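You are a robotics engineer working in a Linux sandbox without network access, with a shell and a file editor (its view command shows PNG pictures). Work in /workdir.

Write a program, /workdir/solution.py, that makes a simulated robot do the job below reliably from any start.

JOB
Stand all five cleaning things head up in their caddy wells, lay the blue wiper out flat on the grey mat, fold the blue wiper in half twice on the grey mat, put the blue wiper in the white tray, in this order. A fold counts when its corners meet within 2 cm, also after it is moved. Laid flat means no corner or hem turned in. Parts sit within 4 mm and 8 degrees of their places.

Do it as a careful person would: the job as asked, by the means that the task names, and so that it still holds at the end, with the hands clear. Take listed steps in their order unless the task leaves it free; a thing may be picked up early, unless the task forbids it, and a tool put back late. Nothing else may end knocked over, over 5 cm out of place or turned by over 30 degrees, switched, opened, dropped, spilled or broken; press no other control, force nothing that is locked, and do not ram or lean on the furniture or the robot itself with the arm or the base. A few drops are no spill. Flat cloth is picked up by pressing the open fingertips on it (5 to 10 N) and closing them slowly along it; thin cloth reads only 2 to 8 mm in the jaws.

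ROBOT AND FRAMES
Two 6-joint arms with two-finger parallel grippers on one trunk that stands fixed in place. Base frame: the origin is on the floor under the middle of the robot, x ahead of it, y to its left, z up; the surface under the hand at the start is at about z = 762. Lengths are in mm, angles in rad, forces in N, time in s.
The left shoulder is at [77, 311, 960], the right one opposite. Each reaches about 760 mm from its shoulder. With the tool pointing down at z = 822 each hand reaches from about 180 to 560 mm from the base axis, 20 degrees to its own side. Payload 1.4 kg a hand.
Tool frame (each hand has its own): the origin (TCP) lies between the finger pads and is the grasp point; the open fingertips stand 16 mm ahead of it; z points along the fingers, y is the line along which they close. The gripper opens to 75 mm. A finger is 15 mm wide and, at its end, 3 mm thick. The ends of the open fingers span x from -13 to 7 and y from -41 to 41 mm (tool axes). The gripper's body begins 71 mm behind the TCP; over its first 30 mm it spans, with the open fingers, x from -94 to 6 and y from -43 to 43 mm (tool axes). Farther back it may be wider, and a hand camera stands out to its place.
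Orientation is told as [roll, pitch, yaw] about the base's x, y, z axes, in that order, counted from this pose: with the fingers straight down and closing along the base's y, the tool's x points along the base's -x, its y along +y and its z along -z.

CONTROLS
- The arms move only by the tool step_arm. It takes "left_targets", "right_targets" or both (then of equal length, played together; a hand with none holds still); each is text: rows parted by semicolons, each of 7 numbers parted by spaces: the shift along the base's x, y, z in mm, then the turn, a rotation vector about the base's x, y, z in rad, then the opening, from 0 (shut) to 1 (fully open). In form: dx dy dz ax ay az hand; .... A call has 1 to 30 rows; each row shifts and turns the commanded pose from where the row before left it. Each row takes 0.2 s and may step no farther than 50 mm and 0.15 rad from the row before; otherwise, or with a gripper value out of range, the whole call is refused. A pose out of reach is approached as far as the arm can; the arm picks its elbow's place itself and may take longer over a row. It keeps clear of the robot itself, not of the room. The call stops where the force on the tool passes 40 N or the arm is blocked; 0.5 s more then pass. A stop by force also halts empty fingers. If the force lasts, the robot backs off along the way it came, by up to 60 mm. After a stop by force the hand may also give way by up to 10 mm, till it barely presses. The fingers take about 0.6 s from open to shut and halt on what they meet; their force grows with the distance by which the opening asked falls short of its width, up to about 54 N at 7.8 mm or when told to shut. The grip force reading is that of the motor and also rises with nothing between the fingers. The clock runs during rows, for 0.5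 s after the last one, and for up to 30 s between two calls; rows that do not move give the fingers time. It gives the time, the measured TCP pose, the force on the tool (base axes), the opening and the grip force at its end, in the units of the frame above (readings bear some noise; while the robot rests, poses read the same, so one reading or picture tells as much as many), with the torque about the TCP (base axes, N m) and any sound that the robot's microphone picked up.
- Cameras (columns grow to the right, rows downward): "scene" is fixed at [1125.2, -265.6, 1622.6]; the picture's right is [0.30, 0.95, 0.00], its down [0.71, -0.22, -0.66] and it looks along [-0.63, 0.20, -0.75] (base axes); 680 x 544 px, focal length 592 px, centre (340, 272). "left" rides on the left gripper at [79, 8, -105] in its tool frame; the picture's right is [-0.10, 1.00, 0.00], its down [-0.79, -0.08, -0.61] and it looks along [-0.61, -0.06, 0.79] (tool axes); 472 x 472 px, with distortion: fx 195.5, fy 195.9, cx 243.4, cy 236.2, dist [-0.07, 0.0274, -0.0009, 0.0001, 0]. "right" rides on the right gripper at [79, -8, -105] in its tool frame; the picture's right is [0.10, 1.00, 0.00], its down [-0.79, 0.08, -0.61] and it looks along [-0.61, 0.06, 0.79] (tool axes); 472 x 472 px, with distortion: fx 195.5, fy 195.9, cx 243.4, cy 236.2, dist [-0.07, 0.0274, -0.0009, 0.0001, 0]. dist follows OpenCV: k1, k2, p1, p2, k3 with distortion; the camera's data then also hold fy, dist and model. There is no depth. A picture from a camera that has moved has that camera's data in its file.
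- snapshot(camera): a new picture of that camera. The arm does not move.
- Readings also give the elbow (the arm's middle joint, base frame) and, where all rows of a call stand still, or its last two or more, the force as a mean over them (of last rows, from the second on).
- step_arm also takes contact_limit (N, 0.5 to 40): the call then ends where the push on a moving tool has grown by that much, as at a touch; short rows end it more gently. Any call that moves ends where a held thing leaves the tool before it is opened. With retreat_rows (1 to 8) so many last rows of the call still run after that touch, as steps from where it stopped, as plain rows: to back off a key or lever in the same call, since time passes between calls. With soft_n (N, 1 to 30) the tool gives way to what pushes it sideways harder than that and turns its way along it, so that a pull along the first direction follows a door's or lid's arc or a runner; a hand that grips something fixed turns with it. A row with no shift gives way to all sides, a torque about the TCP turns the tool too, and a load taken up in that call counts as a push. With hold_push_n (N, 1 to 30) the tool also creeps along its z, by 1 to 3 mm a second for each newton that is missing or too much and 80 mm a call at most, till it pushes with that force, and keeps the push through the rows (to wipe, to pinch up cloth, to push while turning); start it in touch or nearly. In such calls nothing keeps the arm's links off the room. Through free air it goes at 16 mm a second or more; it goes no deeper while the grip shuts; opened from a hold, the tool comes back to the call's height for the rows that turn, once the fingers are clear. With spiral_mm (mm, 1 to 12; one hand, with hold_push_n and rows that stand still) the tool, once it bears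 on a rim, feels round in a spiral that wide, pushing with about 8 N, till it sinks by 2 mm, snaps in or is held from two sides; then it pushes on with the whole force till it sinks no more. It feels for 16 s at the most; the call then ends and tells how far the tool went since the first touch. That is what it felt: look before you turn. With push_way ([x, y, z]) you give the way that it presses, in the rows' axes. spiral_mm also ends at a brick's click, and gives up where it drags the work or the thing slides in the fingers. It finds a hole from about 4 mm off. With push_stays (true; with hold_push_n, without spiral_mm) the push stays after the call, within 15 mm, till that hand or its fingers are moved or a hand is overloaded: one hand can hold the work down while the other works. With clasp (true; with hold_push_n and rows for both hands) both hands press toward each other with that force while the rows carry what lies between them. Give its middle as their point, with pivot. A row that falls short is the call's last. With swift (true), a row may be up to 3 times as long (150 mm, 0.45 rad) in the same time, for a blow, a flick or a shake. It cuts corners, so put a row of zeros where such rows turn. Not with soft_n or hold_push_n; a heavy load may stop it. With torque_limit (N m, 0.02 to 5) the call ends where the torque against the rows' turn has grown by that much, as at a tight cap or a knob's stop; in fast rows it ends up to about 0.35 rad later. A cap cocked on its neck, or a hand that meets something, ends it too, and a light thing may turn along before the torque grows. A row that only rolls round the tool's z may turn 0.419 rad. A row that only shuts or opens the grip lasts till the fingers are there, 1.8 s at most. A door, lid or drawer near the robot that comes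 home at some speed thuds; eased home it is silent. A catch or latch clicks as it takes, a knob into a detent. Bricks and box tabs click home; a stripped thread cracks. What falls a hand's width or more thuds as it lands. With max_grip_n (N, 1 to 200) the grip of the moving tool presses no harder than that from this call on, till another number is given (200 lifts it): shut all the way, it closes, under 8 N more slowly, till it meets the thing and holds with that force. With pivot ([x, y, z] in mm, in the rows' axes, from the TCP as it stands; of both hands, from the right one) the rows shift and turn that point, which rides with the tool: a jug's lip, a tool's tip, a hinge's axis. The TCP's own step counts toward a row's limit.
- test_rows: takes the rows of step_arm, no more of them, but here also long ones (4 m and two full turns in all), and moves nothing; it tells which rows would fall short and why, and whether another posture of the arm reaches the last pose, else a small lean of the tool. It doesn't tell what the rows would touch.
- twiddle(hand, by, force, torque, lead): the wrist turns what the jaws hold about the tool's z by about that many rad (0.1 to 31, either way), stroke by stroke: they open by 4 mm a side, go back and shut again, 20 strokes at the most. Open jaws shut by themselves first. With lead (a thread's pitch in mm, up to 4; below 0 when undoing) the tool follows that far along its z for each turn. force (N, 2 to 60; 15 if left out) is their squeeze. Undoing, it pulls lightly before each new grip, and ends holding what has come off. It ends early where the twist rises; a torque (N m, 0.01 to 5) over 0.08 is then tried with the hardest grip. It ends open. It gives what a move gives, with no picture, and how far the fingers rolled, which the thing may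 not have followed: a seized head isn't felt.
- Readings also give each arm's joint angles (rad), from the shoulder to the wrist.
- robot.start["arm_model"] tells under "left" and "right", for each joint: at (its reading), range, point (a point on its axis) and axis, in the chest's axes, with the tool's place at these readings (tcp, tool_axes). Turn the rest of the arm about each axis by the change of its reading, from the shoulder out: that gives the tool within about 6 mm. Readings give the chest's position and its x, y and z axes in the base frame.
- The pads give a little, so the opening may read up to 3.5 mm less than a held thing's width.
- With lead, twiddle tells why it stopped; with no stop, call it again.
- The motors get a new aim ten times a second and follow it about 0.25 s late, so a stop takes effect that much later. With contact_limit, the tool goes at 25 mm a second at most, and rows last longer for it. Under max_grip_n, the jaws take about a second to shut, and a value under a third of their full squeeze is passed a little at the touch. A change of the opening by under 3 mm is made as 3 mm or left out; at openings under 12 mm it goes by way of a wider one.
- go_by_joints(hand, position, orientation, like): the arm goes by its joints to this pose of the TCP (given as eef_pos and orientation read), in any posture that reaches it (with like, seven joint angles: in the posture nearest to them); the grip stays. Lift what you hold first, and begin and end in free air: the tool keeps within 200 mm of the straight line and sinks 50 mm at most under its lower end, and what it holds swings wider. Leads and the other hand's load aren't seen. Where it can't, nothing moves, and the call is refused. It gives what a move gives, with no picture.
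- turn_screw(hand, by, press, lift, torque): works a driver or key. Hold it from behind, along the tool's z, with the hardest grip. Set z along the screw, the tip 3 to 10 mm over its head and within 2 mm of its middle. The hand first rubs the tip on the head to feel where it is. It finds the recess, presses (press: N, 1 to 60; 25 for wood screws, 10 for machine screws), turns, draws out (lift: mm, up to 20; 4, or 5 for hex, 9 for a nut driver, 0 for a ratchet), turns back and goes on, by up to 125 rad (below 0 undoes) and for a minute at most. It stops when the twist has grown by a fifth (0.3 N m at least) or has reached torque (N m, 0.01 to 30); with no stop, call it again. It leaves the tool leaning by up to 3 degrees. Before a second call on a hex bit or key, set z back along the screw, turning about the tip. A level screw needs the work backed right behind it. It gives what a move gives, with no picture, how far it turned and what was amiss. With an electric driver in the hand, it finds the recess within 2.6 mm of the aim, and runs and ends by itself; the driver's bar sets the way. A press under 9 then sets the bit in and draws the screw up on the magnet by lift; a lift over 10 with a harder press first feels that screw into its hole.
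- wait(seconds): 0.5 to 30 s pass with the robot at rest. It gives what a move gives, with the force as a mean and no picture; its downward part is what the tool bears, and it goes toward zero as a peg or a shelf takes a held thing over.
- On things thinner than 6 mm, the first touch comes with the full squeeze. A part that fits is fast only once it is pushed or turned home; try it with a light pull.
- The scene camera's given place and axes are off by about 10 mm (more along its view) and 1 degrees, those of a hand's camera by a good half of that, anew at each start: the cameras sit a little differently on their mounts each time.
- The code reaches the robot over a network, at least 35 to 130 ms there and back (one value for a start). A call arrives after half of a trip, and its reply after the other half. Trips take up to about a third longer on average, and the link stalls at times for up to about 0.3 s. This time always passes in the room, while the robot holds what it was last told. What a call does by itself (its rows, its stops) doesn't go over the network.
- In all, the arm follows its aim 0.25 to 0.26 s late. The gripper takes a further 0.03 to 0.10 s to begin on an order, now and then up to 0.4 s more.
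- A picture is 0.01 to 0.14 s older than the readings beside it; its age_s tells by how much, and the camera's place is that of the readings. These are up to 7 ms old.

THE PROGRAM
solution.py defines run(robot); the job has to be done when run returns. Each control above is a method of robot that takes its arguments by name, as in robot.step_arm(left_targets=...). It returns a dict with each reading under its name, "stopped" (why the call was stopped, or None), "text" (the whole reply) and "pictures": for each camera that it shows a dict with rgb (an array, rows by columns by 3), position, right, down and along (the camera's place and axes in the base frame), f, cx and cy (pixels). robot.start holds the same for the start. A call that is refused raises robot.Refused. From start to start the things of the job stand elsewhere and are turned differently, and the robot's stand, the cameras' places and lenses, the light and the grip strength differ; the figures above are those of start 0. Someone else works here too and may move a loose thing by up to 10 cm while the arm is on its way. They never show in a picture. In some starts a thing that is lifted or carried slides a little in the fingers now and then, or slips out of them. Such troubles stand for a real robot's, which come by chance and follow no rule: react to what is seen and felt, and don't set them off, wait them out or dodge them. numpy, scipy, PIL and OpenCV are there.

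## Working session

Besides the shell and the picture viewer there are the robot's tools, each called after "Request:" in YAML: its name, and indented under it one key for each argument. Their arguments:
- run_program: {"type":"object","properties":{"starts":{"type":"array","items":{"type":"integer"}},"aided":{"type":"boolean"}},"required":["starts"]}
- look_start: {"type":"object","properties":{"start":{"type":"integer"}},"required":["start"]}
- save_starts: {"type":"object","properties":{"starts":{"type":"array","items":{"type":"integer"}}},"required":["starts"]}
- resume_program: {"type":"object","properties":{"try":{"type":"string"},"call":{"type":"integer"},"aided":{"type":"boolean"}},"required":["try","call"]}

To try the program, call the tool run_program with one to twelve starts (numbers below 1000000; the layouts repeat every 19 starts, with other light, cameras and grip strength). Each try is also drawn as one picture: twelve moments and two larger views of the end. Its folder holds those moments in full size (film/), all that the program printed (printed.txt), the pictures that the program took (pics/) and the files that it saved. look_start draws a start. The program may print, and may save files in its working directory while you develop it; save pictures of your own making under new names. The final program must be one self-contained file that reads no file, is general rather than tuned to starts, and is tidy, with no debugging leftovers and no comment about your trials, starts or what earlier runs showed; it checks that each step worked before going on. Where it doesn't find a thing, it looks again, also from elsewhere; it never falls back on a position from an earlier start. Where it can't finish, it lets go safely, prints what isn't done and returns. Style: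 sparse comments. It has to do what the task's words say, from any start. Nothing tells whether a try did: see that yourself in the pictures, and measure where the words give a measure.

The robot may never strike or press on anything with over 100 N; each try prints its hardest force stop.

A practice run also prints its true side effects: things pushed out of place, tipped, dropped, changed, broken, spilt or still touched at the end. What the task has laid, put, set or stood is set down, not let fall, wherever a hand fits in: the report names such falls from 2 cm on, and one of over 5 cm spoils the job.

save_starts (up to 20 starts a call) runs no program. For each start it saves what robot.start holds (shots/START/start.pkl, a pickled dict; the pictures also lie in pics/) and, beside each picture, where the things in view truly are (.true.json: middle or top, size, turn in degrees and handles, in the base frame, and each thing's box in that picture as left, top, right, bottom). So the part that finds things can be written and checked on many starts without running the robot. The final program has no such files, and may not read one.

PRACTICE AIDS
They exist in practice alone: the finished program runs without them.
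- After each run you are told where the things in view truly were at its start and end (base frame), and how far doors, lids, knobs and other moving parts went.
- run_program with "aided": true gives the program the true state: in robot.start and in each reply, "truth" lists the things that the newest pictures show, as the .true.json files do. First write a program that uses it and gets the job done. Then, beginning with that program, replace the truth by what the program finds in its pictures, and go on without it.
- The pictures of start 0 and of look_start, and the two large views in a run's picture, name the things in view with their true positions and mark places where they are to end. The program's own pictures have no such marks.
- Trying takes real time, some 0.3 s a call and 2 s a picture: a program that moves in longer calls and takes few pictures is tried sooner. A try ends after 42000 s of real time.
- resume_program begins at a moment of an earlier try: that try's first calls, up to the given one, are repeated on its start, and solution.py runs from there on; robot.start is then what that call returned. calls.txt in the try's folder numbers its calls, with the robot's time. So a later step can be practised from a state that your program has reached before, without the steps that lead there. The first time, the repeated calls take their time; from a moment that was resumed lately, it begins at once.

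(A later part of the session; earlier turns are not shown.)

View /workdir/v/a.png

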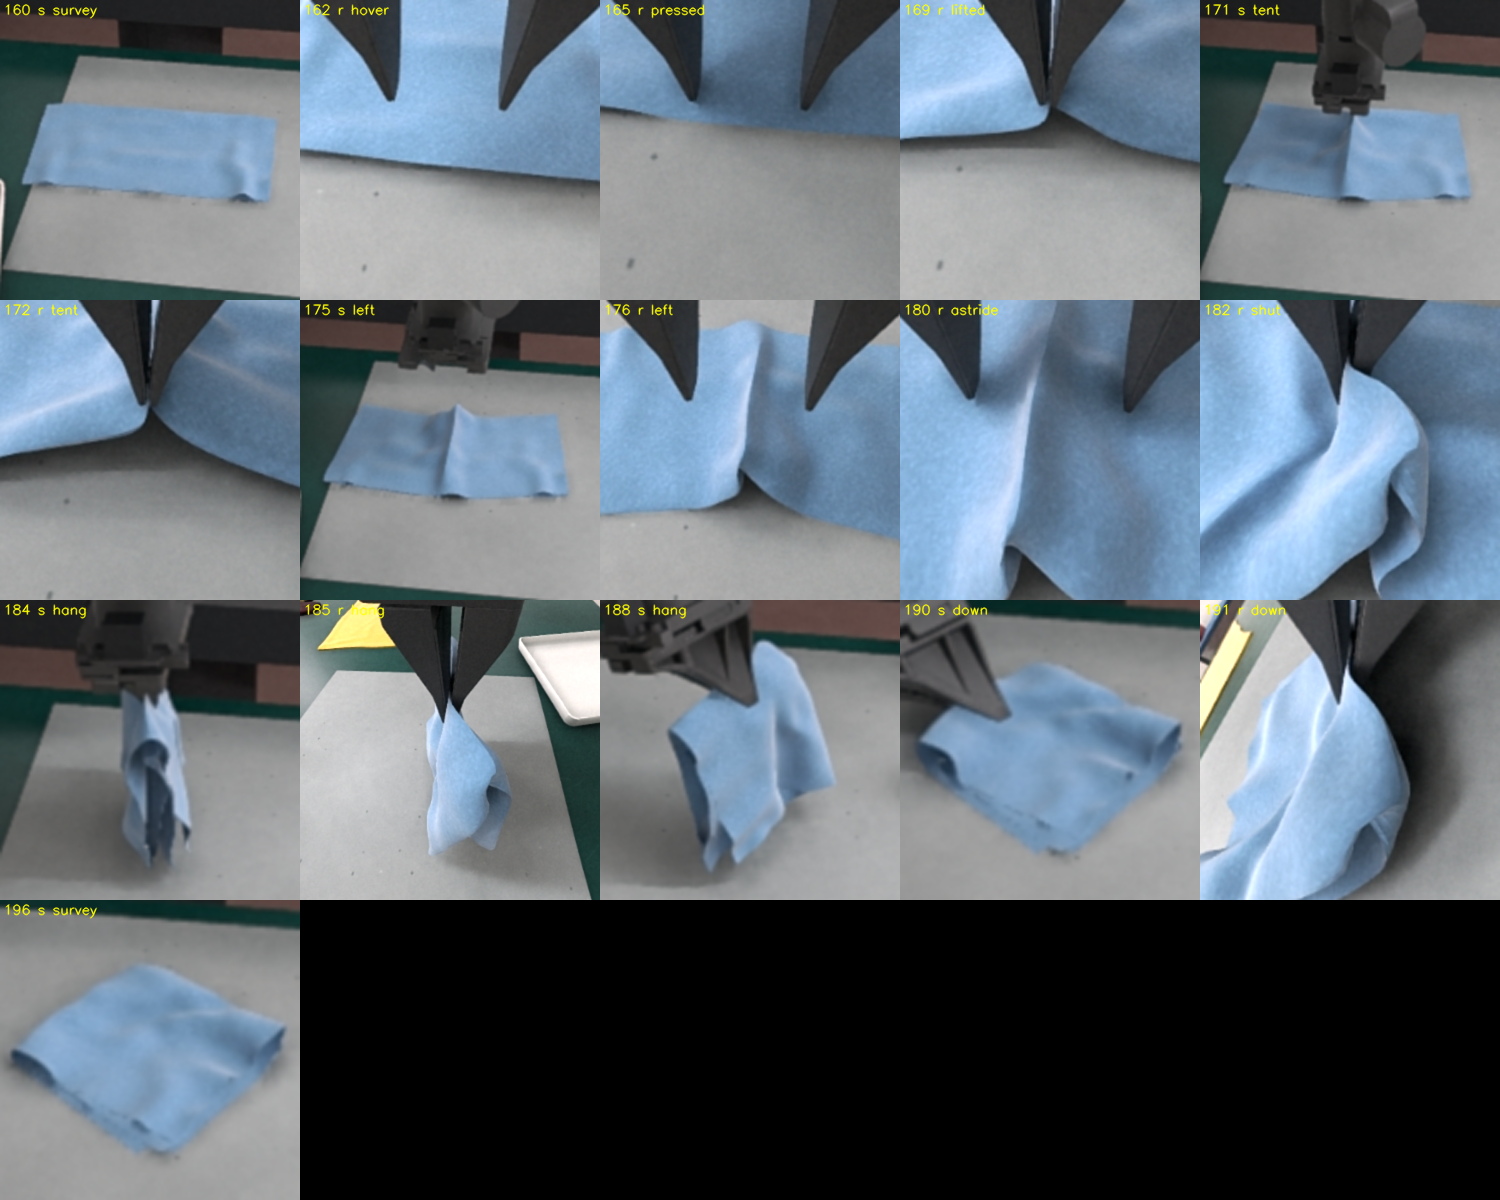

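```bash
cd /workdir && cat src/space.py src/arm.py && sed -n 1,140p src/rig.py
```

```text
def apart(first, second):
    """Least distance between two arms' balls, for each of their poses."""
    (a, ra), (b, rb) = ((centres[..., radii > 3.5, :], radii[radii > 3.5]) for centres, radii in (first, second))
    squares = (a ** 2).sum(-1)[..., None] + (b ** 2).sum(-1)[..., None, :] - 2 * a @ np.swapaxes(b, -1, -2)
    return (np.sqrt(np.maximum(squares, 0)) - ra[:, None] - rb).min((-1, -2))


def room(balls, solids):
    """Least distance of the balls from the robot's trunk and these bodies, for each pose."""
    centres, radii = balls
    gaps = [(BEAM.gap(centres[..., :-12, :]) - radii[:-12]).min(-1) - 8, BEAM.gap(centres[..., -13, :]) - 48]
    for solid in solids:
        near = np.linalg.norm(centres - solid.pose[:3, 3], axis=-1) < radii + solid.shape.length + solid.shape.radius + 40
        gap = np.full(near.shape, 200.0)
        gap[near] = solid.gap(centres[near])
        gaps.append((gap - radii).min(-1))
    return np.min(gaps, 0)


def level(v):
    return np.asarray(v) * vec(1, 1, 0)


def tip_of(T):
    return T[..., :3, :3] @ TIP + T[..., :3, 3]


def at_tip(tip, R):
    """Tool poses of orientation R that have the fingertips at this point."""
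    place = tip - R[..., :3, :3] @ TIP
    T = np.zeros(place.shape[:-1] + (4, 4))
    T[..., :3, :3], T[..., :3, 3], T[..., 3, 3] = R[..., :3, :3], place, 1
    return T


def leaned(arm, path, square=False, margin=0.1):
    """The poses, leaned outward no more than the arm's reach asks; if square, only about the line of the fingertips."""
    path = np.reshape(path, (-1, 4, 4))
    tips = tip_of(path)
    axes = -path[:, :3, 1] if square else np.cross(unit(level(tips - arm.chain.base)), Z)

    def by(leans):
        turned = Rotation.from_rotvec((axes * leans[..., None]).reshape(-1, 3)).as_matrix()
        return at_tip(tips, turned.reshape(leans.shape + (3, 3)) @ path[:, :3, :3])

    leans = np.arange(0, 1.5, 0.05)
    margins = arm.chain.margin(arm.joints_for(by(np.tile(leans[:, None], len(path)))))
    least = leans[(np.minimum(margins, margin) - leans[:, None] * 1e-3).argmax(0)]
    if len(path) > 2:
        least[:-1] = ndimage.uniform_filter1d(ndimage.maximum_filter1d(least, 3), 3)[:-1]
    return by(least)
FINGERTIP, TIP = vec(5.1, 39.1, 16.0), vec(2, 0, 15)
# A finger is a triangular plate. Along the tool's z: its far edge and its half thickness.
FINGER = [(13.5, -9, 2), (8, -13, 2.5), (1, -19, 3.2), (-7, -26, 4.2), (-16, -35, 5.6), (-27, -48, 7.7),
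          (-40, -66, 10.2), (-58, -94, 13.5)]


def hand_balls(gap):
    """Balls (x, y, z, radius) that fill the hand, in the tool frame."""
    balls = [(x, way * (gap / 2 + r), z, r) for z, edge, r in FINGER for way in (-1, 1)
             for x in np.linspace(edge + r, 7 - r, 5)]
    balls += [(x, y, -87, 18) for x in (-82, -57, -32, -8) for y in (-28, 0, 28)]
    balls += [(-44, 0, z, 31) for z in (-110, -140, -170, -200)]
    return np.array(balls + [(5, 0, -123, 7), (25, 0, -123, 7), (45, 0, -123, 7), (81, 0, -121, 23)], float)


def finger_corners(gap, way):
    """Corners of a solid a little larger than one finger, in the tool frame."""
    sections = [(17.5, -6, 2)] + FINGER
    return np.array([(x, way * (gap / 2 + y), z) for z, edge, r in sections for x in (edge - 1, 9) for y in (-2, 2 * r + 2)])


class Arm:
    """One arm, with a model of how its true pose departs from the readings, learned from its camera."""

    # Joint offsets, base shift and turn, camera shift and turn, sag, play.
    USUAL = np.r_[np.zeros(10), np.radians(-0.6), np.zeros(7), np.radians([0.05, 0.08, 0.4, 0.21, 0.17])]
    DOUBT = np.r_[np.radians([0.5, 0.5, 0.8, 4, 3, 4]), 18, 10, 4, np.radians([0.25, 0.6, 1.2]),
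                  4, 4, 9, np.radians([0.45] * 3), np.radians([0.03, 0.06, 0.2, 0.15, 0.12])]
    STIFFNESS = vec(80, 80, 80, 10, 10, 10)

    def __init__(self, start, side):
        self.side, self.sign = side, 1 if side == "left" else -1
        self.chain = Chain(start, side)
        self.error, self.doubt = self.USUAL.copy(), np.diag(self.DOUBT ** 2)
        self.sightings, self.tips = [], []
        self.opening = 1.0
        self.take(start)
        self.command = self.reading
        self.mount = inv(self.reading) @ View(start["pictures"][side]).told
        self.calibrate()

    def take(self, reply):
        get = lambda key: np.array(reply[f"{self.side}_{key}"], float)
        self.reading = pose(get("eef_pos"), Rotation.from_euler("xyz", get("orientation")).as_matrix() @ TOOL_DOWN)
        self.joints = self.chain.inverse(self.reading)
        self.force, self.gap, self.squeeze = get("contact_force"), float(get("finger_gap")), float(get("finger_force"))

    def slack(self, q, error):
        loads = self.chain.loads(q)
        slack = error[:6] + loads * np.r_[0, error[18:21], 0, 0]
        return slack + np.tanh(loads * 10) * np.r_[0, 0, 0, error[21:23], 0]

    def footing(self, error):
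        return nudged(pose(self.chain.base), error[6:12]) @ pose(-self.chain.base)

    def tool_at(self, q, error=None):
        error = self.error if error is None else error
        return self.footing(error) @ self.chain.forward(q + self.slack(q, error))

    def true_mount(self, error=None):
        return self.mount @ nudged(np.eye(4), (self.error if error is None else error)[12:18])

    def joints_for(self, T):
        q = self.chain.inverse(inv(self.footing(self.error)) @ T)
        return q - self.slack(q - self.slack(q, self.error), self.error)

    def pushing(self, T, force):
        """The aim at which the soft joints make the tool, held up at T, push with this force."""
        q = self.joints_for(T)
        tool, points, axes = self.chain.frames(q)
        torques = (np.cross(apply(tool, TIP) - points, force) * axes).sum(1) / 1000
        return self.tool_at(q + torques / self.STIFFNESS)

    def reaches(self, T, margin=0.04):
        return self.chain.margin(self.joints_for(np.asarray(T))) > margin

    def balls(self, T, gap=None):
        """Centres and radii of balls that fill the hand and the arm at tool poses T."""
        hand = hand_balls(self.gap if gap is None else gap)
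        T = np.asarray(T)
        points = self.chain.frames(self.joints_for(T))[1]
        links = [points[..., j, :] * (1 - f) + points[..., j + 1, :] * f for j in (1, 2) for f in (0.2, 0.4, 0.6, 0.8, 1)]
        links = np.stack(links + [points[..., 4, :], points[..., 0, :]], -2) + self.error[6:9]
        centres = hand[:, :3] @ np.swapaxes(T[..., :3, :3], -1, -2) + T[..., None, :3, 3]
        return np.concatenate([centres, links], -2), np.r_[hand[:, 3], [44] * 10, 60, 50]

    @property
    def pose(self):
        return self.tool_at(self.joints)

    @property
    def aim(self):
        return self.tool_at(self.chain.inverse(self.command))

    @property
    def tip(self):
        return apply(self.pose, TIP)

    def camera_spread(self, q):
        camera = lambda error: self.tool_at(q, error) @ self.true_mount(error)
        now = camera(self.error)
        J = np.array([twist_between(now, camera(self.error + step)) for step in np.diag(self.DOUBT) * 0.01]).T
        J /= self.DOUBT * 0.01
        return J @ self.doubt @ J.T + spread_of(0.7, 0.15)

    def add_sighting(self, view, q):
        noise = spread_of(0.4, 0.1)
        values, vectors = np.linalg.eigh(view.info @ np.linalg.inv(np.eye(6) + noise @ view.info))
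        self.sightings.append((q, view.pose, (vectors * np.sqrt(np.maximum(values, 0))).T))

    def add_fingertips(self, view):
        """Measures the points of the open fingers where they stand against the mat."""
        for way in (-1, 1):
            point = FINGERTIP * vec(1, way, 1)
            u, v = np.round(view.pixels(apply(inv(self.true_mount()), point))).astype(int)
            patch = view.image[v - 24:v + 25, u - 22:u + 23].mean(2)
            dark = cv2.resize(patch, None, fx=4, fy=4, interpolation=cv2.INTER_CUBIC) < 0.68 * np.median(patch[:8])
            rows = np.flatnonzero(dark.any(1))
            if len(rows) and 8 < rows[0] < 170 and np.median(view.map("mat")[v - 24:v + 4, u - 22:u + 23]) > 0.7:
                columns = np.nonzero(dark[rows[0]:rows[0] + 8])[1]
                if np.ptp(columns) < 32:
                    apex = (vec(columns.mean(), rows[0] - 0.5) + 0.5) / 4 - 0.5 + (u - 22, v - 24)
                    self.tips.append((point, apex, view.pixels))

    def calibrate(self):
        # In the middle of its field the grasp point is read nearly right, however the hand is tilted.
        middle = tool_pose((400, 280 * self.sign, 850))
        blank = (self.chain.inverse(middle), np.eye(4), np.zeros((6, 6)))
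        q, seen, roots = (np.array(column) for column in zip(blank, *self.sightings))

        def misses(scaled):
            error = self.USUAL + scaled * self.DOUBT
            mount, tools = self.true_mount(error), self.tool_at(q, error)
            cameras = tools @ mount
            turn = Rotation.from_matrix(cameras[:, :3, :3] @ seen[:, :3, :3].transpose(0, 2, 1)).as_rotvec()
            twist = np.c_[cameras[:, :3, 3] - seen[:, :3, 3], turn]
            tips = [(pixels(apply(inv(mount), point)) - apex) / 0.6 for point, apex, pixels in self.tips]
            return np.r_[(roots @ twist[..., None]).ravel(), np.ravel(tips), (tools[0] - middle)[:3, 3] / 6, scaled]

        first = (self.error - self.USUAL) / self.DOUBT
        fit = optimize.least_squares(misses, first, loss="soft_l1", f_scale=2.5, max_nfev=15)
        self.error = self.USUAL + fit.x * self.DOUBT
        self.doubt = np.linalg.inv(fit.jac.T @ fit.jac + 0.1 * np.eye(len(first))) * np.outer(self.DOUBT, self.DOUBT)
class Trouble(Exception):
    """Something that the current step can't cope with."""


def between(A, B, count):
    twist = twist_between(A, B)
    return [nudged(A, twist * (k + 1) / count) for k in range(count)]


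def steps_for(A, B, speed):
    twist = twist_between(A, B)
    return max(1, int(np.ceil(max(norm(twist[:3]) / speed, norm(twist[3:]) * 335 / speed))))


def find_square(view, colour, half, z):
    """Pose of the level rectangle of this colour that stands out best from the table, with its score."""
    cell, best = 6.0, (-1.0, None)
    ticks = np.arange(-150, 151) * cell
    for yaw in np.radians(np.arange(-45, 45, 5)):
        frame = pose((450, 0, z), rot(yaw * Z))
        points = apply(frame, np.stack(np.meshgrid(ticks, ticks, [0], indexing="ij"), -1)[:, :, 0])
        own, table = (view.evidence(points, name)[0] for name in (colour, "table"))
        inner, outer = (tuple(np.round(2 * (np.array(half)[::-1] + more) / cell).astype(int) | 1) for more in (-3, 20))
        total = lambda image, size: cv2.boxFilter(image, -1, size, normalize=False, borderType=cv2.BORDER_CONSTANT)
        ring = (total(table - own, outer) - total(table - own, inner)) / (np.prod(outer) - np.prod(inner))
        score = (total(own - table, inner) / np.prod(inner) + ring) / 2
        at = np.unravel_index(score.argmax(), score.shape)
        if score[at] > best[0]:
            best = (float(score[at]), pose(points[at], frame[:3, :3]))
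    return best


class Rig:
    """The robot: motion in true poses, and pictures with true camera poses."""

    def __init__(self, robot):
        self.robot = robot
        self.arms = {side: Arm(robot.start, side) for side in SIDES}
        self.left, self.right = self.arms["left"], self.arms["right"]
        self.gains = {camera: vec(1.06, 1, 1) for camera in ("scene", *SIDES)}
        self.scene_pose = self.mat = None
        self.solids = {}
        self.reply = robot.start

    def other(self, arm):
        return self.right if arm is self.left else self.left

    def note(self, reply):
        self.reply = reply
        for arm in self.arms.values():
            arm.take(reply)

    def wait(self, seconds):
        self.note(self.robot.wait(seconds=seconds))

    def play(self, paths, openings=None, **options):
        """Plays one row for each true pose; False if the robot stopped or fell short."""
        count = max(len(path) for path in paths.values())
        commands, grips = {}, {}
        for arm, path in paths.items():
            path = np.array(list(path) + [path[-1]] * (count - len(path)))
            joints = arm.joints_for(path)
            if (arm.chain.margin(joints) < min(-0.03, arm.chain.margin(arm.joints) - 0.03)).any():
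                raise Trouble(f"a move lies beyond the {arm.side} arm's reach")
            commands[arm] = arm.chain.forward(joints)
            grips[arm] = np.broadcast_to((openings or {}).get(arm, arm.opening), count)
        rows = {arm: [] for arm in paths}
        for k in range(count):
            before = {arm: commands[arm][k - 1] if k else arm.command for arm in paths}
            parts = max(steps_for(before[arm], commands[arm][k], 147 if options.get("swift") else 49) for arm in paths)
            for arm in paths:
                twist = twist_between(before[arm], commands[arm][k]) / parts
                twist[np.abs(twist) < vec(*[0.02] * 3, *[1e-4] * 3)] = 0
                rows[arm] += [np.r_[twist, grips[arm][k]]] * parts
        for first in range(0, len(rows[arm]), 30):
            batch = {arm: rows[arm][first:first + 30] for arm in paths}
            text = {arm.side + "_targets": ";".join(" ".join(f"{v:.5f}" for v in row) for row in batch[arm]) for arm in paths}
            self.note(self.robot.step_arm(**text, **options))
            stopped = self.reply["stopped"] or any("out of reach" in key for key in self.reply)
            for arm in paths:
                arm.opening = batch[arm][-1][6]
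                for row in batch[arm]:
                    arm.command = nudged(arm.command, row[:6])
                if stopped or "hold_push_n" in options or "soft_n" in options:
                    arm.command = arm.reading
                if stopped and np.ptp(grips[arm]):
                    arm.opening = min(1.0, arm.gap / 75)
            if stopped:
                log("stopped", self.reply["stopped"], [self.reply[key] for key in self.reply if "out of reach" in key])  #DBG
                return False
        return True

    def plan(self, goals, speed=40, starts=None):
        """Straight moves, together, through one pose or a list of poses for each arm."""
        stops = {arm: [starts[arm] if starts else arm.aim, *np.reshape(goal, (-1, 4, 4))] for arm, goal in goals.items()}
        paths = {arm: [] for arm in goals}
        for k in range(1, len(next(iter(stops.values())))):
            count = max(steps_for(way[k - 1], way[k], speed) for way in stops.values())
            for arm, way in stops.items():
                paths[arm] += between(way[k - 1], way[k], count)
        return paths

    def move(self, goals, speed=40, openings=None, **options):
        return self.play(self.plan(goals, speed), openings, **options)

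    def clearance(self, paths, gap=None, skip=()):
        """For each row, the least distance of the moving arms from the things, the trunk and each other."""
        solids = [body for name, body in self.solids.items() if name not in skip]
        balls = {arm: arm.balls(paths[arm], gap) if arm in paths else arm.balls([arm.aim]) for arm in self.arms.values()}
        return np.min([apart(*balls.values()) - 10] + [room(balls[arm], solids) for arm in paths], 0)

    def allows(self, paths, margin=6, **options):
        STATE["asked"] = (self, paths, options)  #DBG
        return all(arm.reaches(path, 0.02).all() for arm, path in paths.items()) and self.clearance(paths, **options).min() > margin

    def travel(self, arm, goal, opening=None):
        """Swings the arm to a pose, over or round what is in the way."""
        if arm.tip[2] < TABLE + 35:
            self.play({arm: leaned(arm, between(arm.aim, shifted(arm.aim, 60 * Z), 3))})
        start, gap = arm.aim, max(arm.gap, 75 * (opening or 0))
        lowest = lambda path: np.min((lambda centres, radii: centres[..., 2] - radii)(*arm.balls(path, gap)), -1)
        floor = min(TABLE + 80, lowest([start, goal]).min() - 3)
        ends = self.clearance({arm: [start, goal]}, gap)
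        if ends[1] < -4:
            raise Trouble(f"there is no room for the {arm.side} arm")
        raised = lambda T, z, aside=0: leaned(arm, shifted(T, vec(0, aside * arm.sign, max(0, z - T[2, 3]))))[0]
        ways = [[]] + [[raised(start, z, aside), raised(goal, z, aside)] for aside in (0, 70) for z in (860, 920, 980, 1040)]
        ways += [[raised(start, z), self.rest_pose(arm), raised(goal, z)] for z in (920, 1020)]
        for margin in (min(25, ends.min() - 3), min(8, ends.min() - 5)):
            for way in ways:
                stops = [start, *way, goal]
                path = np.concatenate([self.joint_path(arm, a, b) for a, b in zip(stops, stops[1:])])
                if self.allows({arm: path}, margin, gap=gap) and lowest(path).min() > floor:
                    if self.play({arm: path}, None if opening is None else {arm: opening}):
                        return
                    raise Trouble(f"the {arm.side} arm was stopped on its way")
        raise Trouble(f"there is no free way for the {arm.side} arm")

    def settle(self, goals, within=1.2, tries=3):
        """Aims beyond the goals by what the joints' friction holds the tools back."""
```

```bash
cd /workdir && cat src/geom.py src/sheet.py src/debug.py src/models.py && sed -n 140,261p src/rig.py
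```

```text
import itertools
from collections import namedtuple

import cv2
import numpy as np
from scipy import ndimage, optimize
from scipy.spatial.transform import Rotation

X, Y, Z = np.eye(3)
TOOL_DOWN = np.diag([-1.0, 1.0, -1.0])
SIDES = ("left", "right")


def vec(*values):
    return np.array(values, float)


def norm(v):
    return float(np.linalg.norm(v))


def unit(v):
    v = np.asarray(v, float)
    return v / np.maximum(np.linalg.norm(v, axis=-1, keepdims=True), 1e-9)


def rot(rotvec):
    return cv2.Rodrigues(np.asarray(rotvec, float))[0]


def rotvec(R):
    return Rotation.from_matrix(R[:3, :3]).as_rotvec()


def wrap(angle, period=2 * np.pi):
    return (angle + period / 2) % period - period / 2


def heading(angle):
    return vec(np.cos(angle), np.sin(angle), 0)


def bearing(v):
    return float(np.arctan2(v[1], v[0]))


def pose(p=(0, 0, 0), R=None):
    T = np.eye(4)
    T[:3, 3] = p
    if R is not None:
        T[:3, :3] = R
    return T


def inv(T):
    return pose(-T[:3, :3].T @ T[:3, 3], T[:3, :3].T)


def apply(T, points):
    return np.asarray(points, float) @ T[:3, :3].T + T[:3, 3]


def shifted(T, shift):
    return pose(T[:3, 3] + shift, T[:3, :3])


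def nudged(T, twist):
    """T shifted by twist[:3] and turned about its own origin by twist[3:]."""
    return pose(T[:3, 3] + twist[:3], rot(twist[3:]) @ T[:3, :3])


def twist_between(A, B):
    return np.r_[B[:3, 3] - A[:3, 3], rotvec(B[:3, :3] @ A[:3, :3].T)]


def tool_pose(p, yaw=0.0, lean=0.0, way=0.0):
    """Fingers down, turned by yaw, then leaned so that they point toward the heading `way`."""
    return pose(p, rot(lean * np.cross(heading(way), Z)) @ rot(yaw * Z) @ TOOL_DOWN)
def crossing(first, second):
    """Where two level lines, each a point and a direction, meet."""
    (p, u), (q, v) = first, second
    sine = np.cross(u, v)[2]
    return p + u * np.cross(q - p, v)[2] / (sine if abs(sine) > 1e-3 else 1e-3)


def line_through(points):
    ux, uy, x, y = cv2.fitLine(np.float32(points[:, :2]), cv2.DIST_HUBER, 2.0, 0.01, 0.01).ravel()
    return vec(x, y, MAT_TOP), vec(ux, uy, 0)


Corner = namedtuple("Corner", "index point inward angle")


class Sheet:
    """The wiper's outline as seen from above, pieced together from pictures."""

    CELL = 2.0
    GRID = np.stack(np.meshgrid(np.arange(140, 900, CELL), np.arange(-720, 520, CELL), [MAT_TOP], indexing="ij"), -1)[:, :, 0]

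    def __init__(self, view, solids=(), z=MAT_TOP):
        self.z = z
        self.blue = view.evidence(self.GRID + (z + 1.5 - MAT_TOP) * Z, "wiper")[0]
        for solid in solids:
            self.blue[solid.gap(self.GRID + 5 * Z) < 5] = 0
        self.trace()

    def refine(self, view, centre, radius=90):
        """Takes a part of the outline from a closer picture; what stands up is cut back by both pictures."""
        near = np.linalg.norm((self.GRID - centre)[..., :2], axis=-1) < radius
        blue, shown = view.evidence(self.GRID[near] + (self.z + 1.5 - MAT_TOP) * Z, "wiper")
        if shown[self.blue[near] > 0.5].any() and blue[shown & (self.blue[near] > 0.5)].mean() < 0.4:
            raise Trouble("the blue wiper isn't where it was seen")
        self.blue[near] = np.where(shown, np.minimum(blue, ndimage.maximum_filter(self.blue, 9)[near]), self.blue[near])
        self.trace()

    def trace(self):
        mask = cv2.morphologyEx(np.uint8(self.blue > 0.55), cv2.MORPH_OPEN, np.ones((2, 2), np.uint8), anchor=(0, 0))
        mask = np.roll(mask, (1, 1), (0, 1))
        contour = max(cv2.findContours(mask, cv2.RETR_EXTERNAL, cv2.CHAIN_APPROX_NONE)[0], key=cv2.contourArea, default=None)
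        if contour is None or cv2.contourArea(contour) * self.CELL ** 2 < 4000:
            raise Trouble("the blue wiper isn't in sight")
        ring = ndimage.gaussian_filter1d(self.GRID[contour[:, 0, 1], contour[:, 0, 0]], 1.0, axis=0, mode="wrap")
        twice = np.cross(ring, np.roll(ring, -1, 0))[:, 2].sum()
        ring = np.concatenate([ring, ring[:1]])[::1 if twice > 0 else -1]
        run = np.r_[0, np.cumsum(np.linalg.norm(np.diff(ring, axis=0), axis=1))]
        self.ring = np.stack([np.interp(np.arange(0, run[-1], self.CELL), run, ring[:, k]) for k in range(3)], 1)
        self.area = abs(twice) / 2 + run[-1] * self.CELL / 2
        self.box = np.c_[cv2.boxPoints(cv2.minAreaRect(np.float32(self.ring[:, :2]))), np.full(4, MAT_TOP)]
        self.middle = self.box.mean(0)
        self.corners = self.find_corners()

    def stretch(self, first, last):
        return self.ring[np.arange(first, first + (last - first) % len(self.ring) + 1) % len(self.ring)]

    def find_corners(self):
        before, after = (unit(np.roll(self.ring, k, 0) - self.ring) for k in (12, -12))
        angles = np.arctan2(np.cross(after, before)[:, 2], (after * before).sum(1)) % (2 * np.pi)
        corners = []
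        for k in np.flatnonzero((angles == ndimage.minimum_filter1d(angles, 21, mode="wrap")) & (angles < 2.5)):
            point = crossing(line_through(self.stretch(k - 14, k - 3)), line_through(self.stretch(k + 3, k + 14)))
            corners.append(Corner(k, point if norm(point - self.ring[k]) < 7 else self.ring[k], unit(before[k] + after[k]), angles[k]))
        return corners

    def corner_near(self, point):
        return min(self.corners, key=lambda corner: norm(corner.point - point) + 15 * corner.angle)

    def edge_point(self, point, out):
        """The outermost place of the outline on a line through the point."""
        aside = np.abs(np.cross(self.ring - point, out)[:, 2])
        reach = ((self.ring - point) @ out)[aside < max(6, aside.min() + 1)]
        return point + out * np.median(reach[reach > reach.max() - 8])

    def quad(self):
        """The corners at which the outline's sides would meet: near right, far right, far left, near left."""
        corners = self.box[np.argsort([bearing(corner - self.middle) for corner in self.box])]
        for reach in (40, 20):
            lines = []
            for a, b in zip(corners, np.roll(corners, -1, 0)):
                along, across = (self.ring - a) @ (b - a) / norm(b - a) ** 2, np.cross(self.ring - a, unit(b - a))[:, 2]
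                side = self.ring[(np.abs(along - 0.5) < 0.42) & (np.abs(across) < reach)]
                lines.append(line_through(side) if len(side) > 20 else (a, unit(b - a)))
            corners = np.array([crossing(lines[k - 1], lines[k]) for k in range(4)])
        return corners

    def misfit(self, length, width):
        """By how many mm the outline departs from a rectangle: in its sides' lengths, in their course, and at each corner."""
        corners = self.quad()
        ends = np.roll(corners, -1, 0)
        sides = np.linalg.norm(ends - corners, axis=1)
        size = min(np.abs(sides - np.tile(pair, 2)).max() for pair in ((length, width), (width, length)))
        gaps = np.linalg.norm(self.ring[:, None] - corners, axis=2)
        strays = np.abs([np.cross(self.ring - a, unit(b - a))[:, 2] for a, b in zip(corners, ends)]).min(0)
        return float(size), float(strays[gaps.min(1) > 30].max()), gaps.min(0)
import pickle, os, base64, zlib
np.set_printoptions(precision=1, suppress=True, linewidth=200)
LOG = []
STATE = {}
def log(*a):
    with open("dbg.txt", "a") as f:
        print("[%.0f #%d]" % (STATE["rig"].reply.get("t", 0), STATE["rig"].robot.n) if "rig" in STATE else "", *a, file=f)
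class Spy:
    def __init__(s, robot):
        s.r = robot; s.start = robot.start; s.Refused = robot.Refused; s.truth = robot.start.get("truth"); s.n = 0
    def __getattr__(s, name):
        f = getattr(s.r, name)
        def call(**k):
            r = f(**k); s.n += 1
            if name == "snapshot": s.truth = r.get("truth")
            return r
        return call
def record(rig, view, picture):
    STATE["rig"] = rig
    view.number = rig.robot.n
    LOG.append(dict(n=rig.robot.n, cam=view.name, view=view, lens={k: v for k, v in picture.items() if k != "rgb"}, gain=rig.gains[view.name].copy(),
                    truth=rig.robot.truth, tools={s: a.pose for s, a in rig.arms.items()}, gaps={s: a.gap for s, a in rig.arms.items()},
                    joints={s: a.joints for s, a in rig.arms.items()}, t=rig.reply.get("t"), tag=STATE.get("tag")))
    for e in LOG[-12:-11]:
        if "view" in e: e["pose"] = e.pop("view").pose
def dump(rig, **more):
    out = [{**{k: v for k, v in e.items() if k != "view"}, **({"pose": e["view"].pose} if "view" in e else {})} for e in LOG]
    arms = {s: dict(error=a.error, doubt=a.doubt, mount=a.mount, tips=[t[:2] for t in a.tips], sightings=a.sightings) for s, a in rig.arms.items()}
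    start = {k: v for k, v in rig.robot.start.items() if k != "pictures"}
    pickle.dump(dict(log=out, arms=arms, mat=rig.mat.pose if rig.mat else None, scene=rig.scene_pose, start=start, gains=rig.gains, **more), open("log.pkl", "wb"))
def truth(rig, name):
    return next((t for t in rig.robot.truth or [] if name in t["name"]), None)
def checkpoint(rig, name, **more):
    """Saves what a resumed run needs."""
    st = STATE.get("start") or rig.robot.start
    start = {k: v for k, v in st.items() if k not in ("pictures", "text")}
    start["pictures"] = {c: {**p, "rgb": np.zeros((4, 4, 3), np.uint8)} for c, p in st["pictures"].items()}
    arms = {s: dict(error=a.error, doubt=a.doubt, sightings=a.sightings, tips=[t[:2] for t in a.tips], opening=a.opening, command=a.command) for s, a in rig.arms.items()}
    pickle.dump(dict(n=rig.robot.n, t=rig.reply.get('t', 0), start=start, arms=arms, mat=rig.mat.pose, scene=rig.scene_pose, gains=rig.gains, solids={n: b.pose for n, b in rig.solids.items()}, more=more), open(f"cp_{rig.robot.n:04d}_{name}.pkl", "wb"))
def restore(robot):
    Ds = [pickle.loads(zlib.decompress(base64.b64decode(r))) for r in RESUME]
    D = min(Ds, key=lambda D: sum(norm(np.array(D['start']['arm_model'][s]['tcp']) * 0 + D['arms'][s]['command'][:3, 3] - robot.start[s + '_eef_pos']) for s in SIDES) + 10 * abs(D.get('t', 0) - robot.start['t']))
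    spy = Spy(robot); now = spy.start; spy.start = STATE["start"] = D["start"]; spy.n = D["n"]
    rig = Rig(spy); STATE["rig"] = rig
    rig.mat, rig.scene_pose, rig.gains = Body(MAT, D["mat"]), D["scene"], D["gains"]
    rig.solids = {n: Body({**SHAPES, 'caddy': CADDY, 'tray': TRAY}[n], T) for n, T in D.get('solids', {}).items()}
    rig.note(now)
    for s, a in rig.arms.items():
        a.__dict__.update(D["arms"][s]); v = View(D["start"]["pictures"][s]); a.tips = [(*t, v.pixels) for t in a.tips]
    return rig, D["more"]
def fixed(rig, p):
    c = np.array(next(t for t in rig.robot.start['truth'] if t['name'] == 'grey mat')['top']); c[2] = MAT_TOP
    return apply(rig.mat.pose @ inv(pose(c)), p)
def own_corners(rig):
    t = truth(rig, 'blue wiper')
    return t and fixed(rig, np.array(t['own_corners']))
def report(w):
    t = truth(w.rig, 'blue wiper'); S = w.sheet
    if not t: return log('SURVEY area %.2f' % (S.area / SIDE ** 2), np.hstack(S.misfit(SIDE, SIDE)).round())
    c = STATE['own'] = own_corners(w.rig); d = np.linalg.norm(c[:, None] - c, axis=2); q = S.quad()
    log('SURVEY open', t['lies_open'], 'area %.2f' % (S.area / SIDE ** 2), 'misfit', np.hstack(S.misfit(SIDE, SIDE)).round(), 'quad', np.linalg.norm(q - np.roll(q, 1, 0), axis=1).round(),
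        'D', d[np.triu_indices(4, 1)].round(), 'z', (c[:, 2] - MAT_TOP).round(), 'top', t['top_z'])
def miss_of(w):
    if 'own' not in STATE: return ''
    return np.linalg.norm(w.sheet.quad()[:, None] - STATE['own'], axis=2).min(1).round()
def pairs(w, tag):
    c = own_corners(w.rig)
    if c is None: return log('PAIRS', tag, 'unseen')
    d = np.linalg.norm(c[:, None] - c, axis=2)[np.triu_indices(4, 1)]; e = np.linalg.norm((c[:, None] - c)[..., :2], axis=2)[np.triu_indices(4, 1)]
    log('PAIRS', tag, d[d < 100].round(), 'xy', e[d < 100].round(), 'rel', (c - vec(*c[0, :2], MAT_TOP)).round().astype(int).tolist())
def judge(w, what, *points):
    LOG[-1].setdefault('marks', []).extend(points)
    if 'own' in STATE:
        d = np.linalg.norm((np.array(points)[:, None] - STATE['own'])[..., :2], axis=2); log('CHOICE', what, d.argmin(1), d.min(1).round())
def why():
    if 'asked' not in STATE: return ''
    rig, paths, o = STATE['asked']; b = {a: a.balls(np.array(paths[a]) if a in paths else [a.aim], o.get('gap')) for a in rig.arms.values()}; out = []
    for a, p in paths.items():
        q = a.joints_for(np.array(p)); m = a.chain.margin(q); j = np.minimum(q - a.chain.range[:, 0] - vec(0, 0, .25, 0, .1, 0), a.chain.range[:, 1] - q)[m.argmin()].argmin()
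        near = min((room(b[a], [s]).min(), n) for n, s in rig.solids.items())
        out.append('%s reach %.2f %d/%d j%d beam %.0f room %.0f %s' % (a.side[0], m.min(), m.argmin(), len(m), j, room(b[a], []).min(), *near))
    return '; '.join(out) + ' apart %.0f' % apart(*b.values()).min()
RESUME = None
TABLE, MAT_TOP = 760.0, 761.2
MAT_HALF = vec(195.3, 200.3)
CADDY_HALF, CADDY_TOP = (106.0, 29.0), 34.2
# Each well's place along the caddy and its half size.
WELLS = {"alcohol dispenser": (-76.0, 22.5), "swab tube": (-24.0, 15.5), "flux pen": (14.0, 7.9),
         "board brush": (48.0, (10.7, 6.7)), "gel bottle": (86.0, 11.7)}
SHAPES = {
    "alcohol dispenser": Shape([(0, 34.7, 22.2, 22.2, "white"), (34.7, 60.3, 22, 22, "green"),
                                (60.3, 64, 22.2, 22.2, "white"), (64, 72, 22.2, 15, "white"),
                                (72, 86, 14, 14, None), (86, 92, 15, 18, None)]),
    "swab tube": Shape([(0, 35, 15, 15, "frosted"), (35, 67.8, 15.2, 15.2, "orange"), (67.8, 71, 15, 15, None),
                        (71, 85, 15.5, 15.5, "orange")]),
    "flux pen": Shape([(0.5, 88.3, 7.5, 7.5, "yellow"), (88.3, 119, 7.5, 6.7, "black")]),
    "board brush": Shape([(0, 98, (10, 5), (10, 5), "black"), (98, 109.5, (10, 5), (10, 5), None),
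                          (109.5, 128, (9.3, 5), (9.3, 5), "bristle")]),
    "gel bottle": Shape([(0, 32.7, 11, 11, "blue"), (32.7, 54.9, 11.3, 11.3, "white"), (54.9, 62.7, 11, 8.3, "blue"),
                         (62.7, 73.2, 6.7, 6.7, "white"), (73.2, 88, 3, 2, None)]),
}


def mat_shape():
    shape = Shape([(-2, 0, MAT_HALF, MAT_HALF, None)], step=9, beside="table")
    shape.add_rim(shape.ring(MAT_HALF, 0), "mat")
    return shape


def caddy_shape():
    shape = Shape([(0, CADDY_TOP, CADDY_HALF, CADDY_HALF, None)], step=4)
    shape.add_rim(shape.ring(CADDY_HALF, CADDY_TOP), "slate")
    for place, half in WELLS.values():
        shape.add_rim(Shape([(0, 1, half, half, None)]).ring(half, CADDY_TOP) + place * X, "slate", hole=True)
    return shape


MAT, CADDY = mat_shape(), caddy_shape()
TRAY = Shape([(0, 25, (109, 109), (110, 110), "tray")], step=8, hollow=Shape([(-50, 80, (102, 102), (102, 102), None)]))
BEAM = Body(Shape([(0, 62, (160, 434), (160, 434), None)]), pose((0, 0, 794)))
        """Aims beyond the goals by what the joints' friction holds the tools back."""
        for _ in range(tries):
            misses = {arm: level(tip_of(goal) - arm.tip) for arm, goal in goals.items()}
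            aims = {arm: [shifted(arm.aim, miss)] for arm, miss in misses.items() if within < norm(miss) < 15}
            if not aims:
                break
            self.play(aims)

    def joint_path(self, arm, start, goal, speed=42):
        first, last = arm.joints_for(np.array([start, goal]))
        rough = arm.tool_at(np.linspace(first, last, 7))
        count = max(steps_for(a, b, speed / 6) for a, b in zip(rough, rough[1:]))
        return arm.tool_at(np.linspace(first, last, count + 1)[1:])

    def grip(self, openings, rows=1, **options):
        still = {arm: [arm.aim] * rows for arm in openings}
        ramps = {arm: np.linspace(arm.opening, value, rows + 1)[1:] for arm, value in openings.items()}
        return self.play(still, ramps, **options)

    def look(self, camera, picture=None):
        picture = picture or self.robot.snapshot(camera=camera)["pictures"][camera]
        view = View(picture, self.gains[camera])
        view.name = camera
        if camera in self.arms:
            arm = self.arms[camera]
            view.pose = arm.pose @ arm.true_mount()
            for way in (-1, 1):
                view.cover(apply(arm.pose, finger_corners(arm.gap, way)))
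        elif self.scene_pose is not None:
            view.pose = self.scene_pose
        for arm in self.arms.values():
            if arm.side != camera and self.scene_pose is not None:
                view.cover_balls(*arm.balls(arm.pose))
        record(self, view, picture)  #DBG
        return view

    def balance(self, view):
        ticks = np.linspace(-0.9, 0.9, 25)
        points = apply(self.mat.pose, np.stack(np.meshgrid(*np.outer(MAT_HALF, ticks), [0]), -1).reshape(-1, 3))
        pixels = view.project(points)
        colours = view.sample(pixels[view.shows(pixels)])
        colours = colours[likeness(colours, "white") > 0.1]
        if len(colours) > 40:
            grey = np.median(colours, 0)
            self.gains[view.name] = self.gains[view.name] * (140 if view.name == "scene" else grey[1]) / grey

    def find_mat(self):
        """Finds the mat, which then is the landmark for all cameras."""
        view = self.look("scene")
        score, place = find_square(view, "white", MAT_HALF, MAT_TOP)
        self.mat = Body(MAT, place, spread_of((15, 15, 0.01), (0.001, 0.001, 4)))
        self.balance(view)
        view = self.look("scene")
        view.spread = spread_of(10, 0.7)
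        align([view], [self.mat], (14, 8, 4, 2, 2))
        self.mat.spread, self.scene_pose = None, view.pose
        return score > 0.3 and self.mat.share > 0.5

    def learn(self, arm):
        """Takes a picture with the hand's camera and improves the arm's model from the mat in it."""
        view = self.look(arm.side)
        self.register(arm, view)
        return view

    def register(self, arm, view):
        view.spread = arm.camera_spread(arm.joints)
        doubt = np.sqrt(np.diag(view.spread))
        reach = min(40, 3 + 2 * doubt[:3].max() + 450 * doubt[3:].max())
        told = view.pose
        if not arm.sightings:
            view.pose = shifted(told, self.mat.pose[:3, 3] - find_square(view, "white", MAT_HALF, MAT_TOP)[1][:3, 3])
        first = view.pose
        for wider in (1, 2.5):
            view.pose, view.spread = first, view.spread * wider ** 2
            align([view], [self.mat], [r for r in (40, 28, 18, 12, 8, 5) if r <= 1.4 * reach * wider] + [3, 2, 2])
            if self.mat.share > 0.45:
                break
        view.spread = None
        log("register", arm.side, "reach %.0f found %.0f share %.2f" % (reach, self.mat.found, self.mat.share),  #DBG
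            twist_between(told, view.pose) * vec(1, 1, 1, 57.3, 57.3, 57.3))  #DBG
        if self.mat.found < 50 or self.mat.share < 0.45:
            view.pose = told
            return False
        if not self.left.sightings + self.right.sightings:
            # The hand knows its place better than the scene camera knows the mat's.
            shift = (arm.reading - view.pose @ inv(arm.mount))[:3, 3] * vec(1, 1, 0)
            view.pose, self.mat.pose, self.scene_pose = (shifted(T, shift) for T in (view.pose, self.mat.pose, self.scene_pose))
        arm.add_sighting(view, arm.joints)
        arm.calibrate()
        return True

    def calibrate(self, arm):
        """Shows the mat to the hand's camera from several postures."""
        centre, side = self.mat.pose[:3, 3], arm.sign
        looks = [(-20, 20, 235, 0.0, 0.15, 0.0), (10, 110, 200, -0.9, 0.3, -0.6), (30, -40, 180, 0.7, 0.35, 0.0),
                 (110, 90, 190, -1.5, 0.55, 0.0), (-70, 120, 170, -0.5, 0.5, -1.6), (-60, 10, 240, 0.2, 0.55, 0.2),
                 (-40, 170, 230, -1.3, 0.3, 1.0), (230, 30, 155, -0.3, 0.45, -0.3)]
        for x, y, z, yaw, lean, way in looks:
            place = centre + vec(x, y * side, z)
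            place[0] = max(place[0], 350)
            for back in range(0, 300, 15):
                goal = tool_pose(place - back * unit((place - arm.chain.base) * vec(1, 1, 0)), yaw * side, lean, way * side)
                if arm.reaches(goal, 0.08):
                    self.play({arm: self.joint_path(arm, arm.aim, goal)}, {arm: 1.0})
                    self.wait(0.5)
                    view = self.look(arm.side)
                    if self.register(arm, view):
                        if len(arm.sightings) == 1:
                            self.balance(view)
                        arm.add_fingertips(view)
                    break
        if len(arm.sightings) < 3:
            raise Trouble(f"the {arm.side} hand's camera could not be calibrated on the mat")
        arm.calibrate()

    def rest_pose(self, arm):
        return tool_pose((270, 440 * arm.sign, 1010), 0.5 * arm.sign, 0.15, 0.6 * arm.sign)

    def park(self, *arms):
        for arm in arms or sorted(self.arms.values(), key=lambda arm: arm.tip[0]):
            if norm(twist_between(arm.aim, self.rest_pose(arm))) > 5:
                self.travel(arm, self.rest_pose(arm))
```

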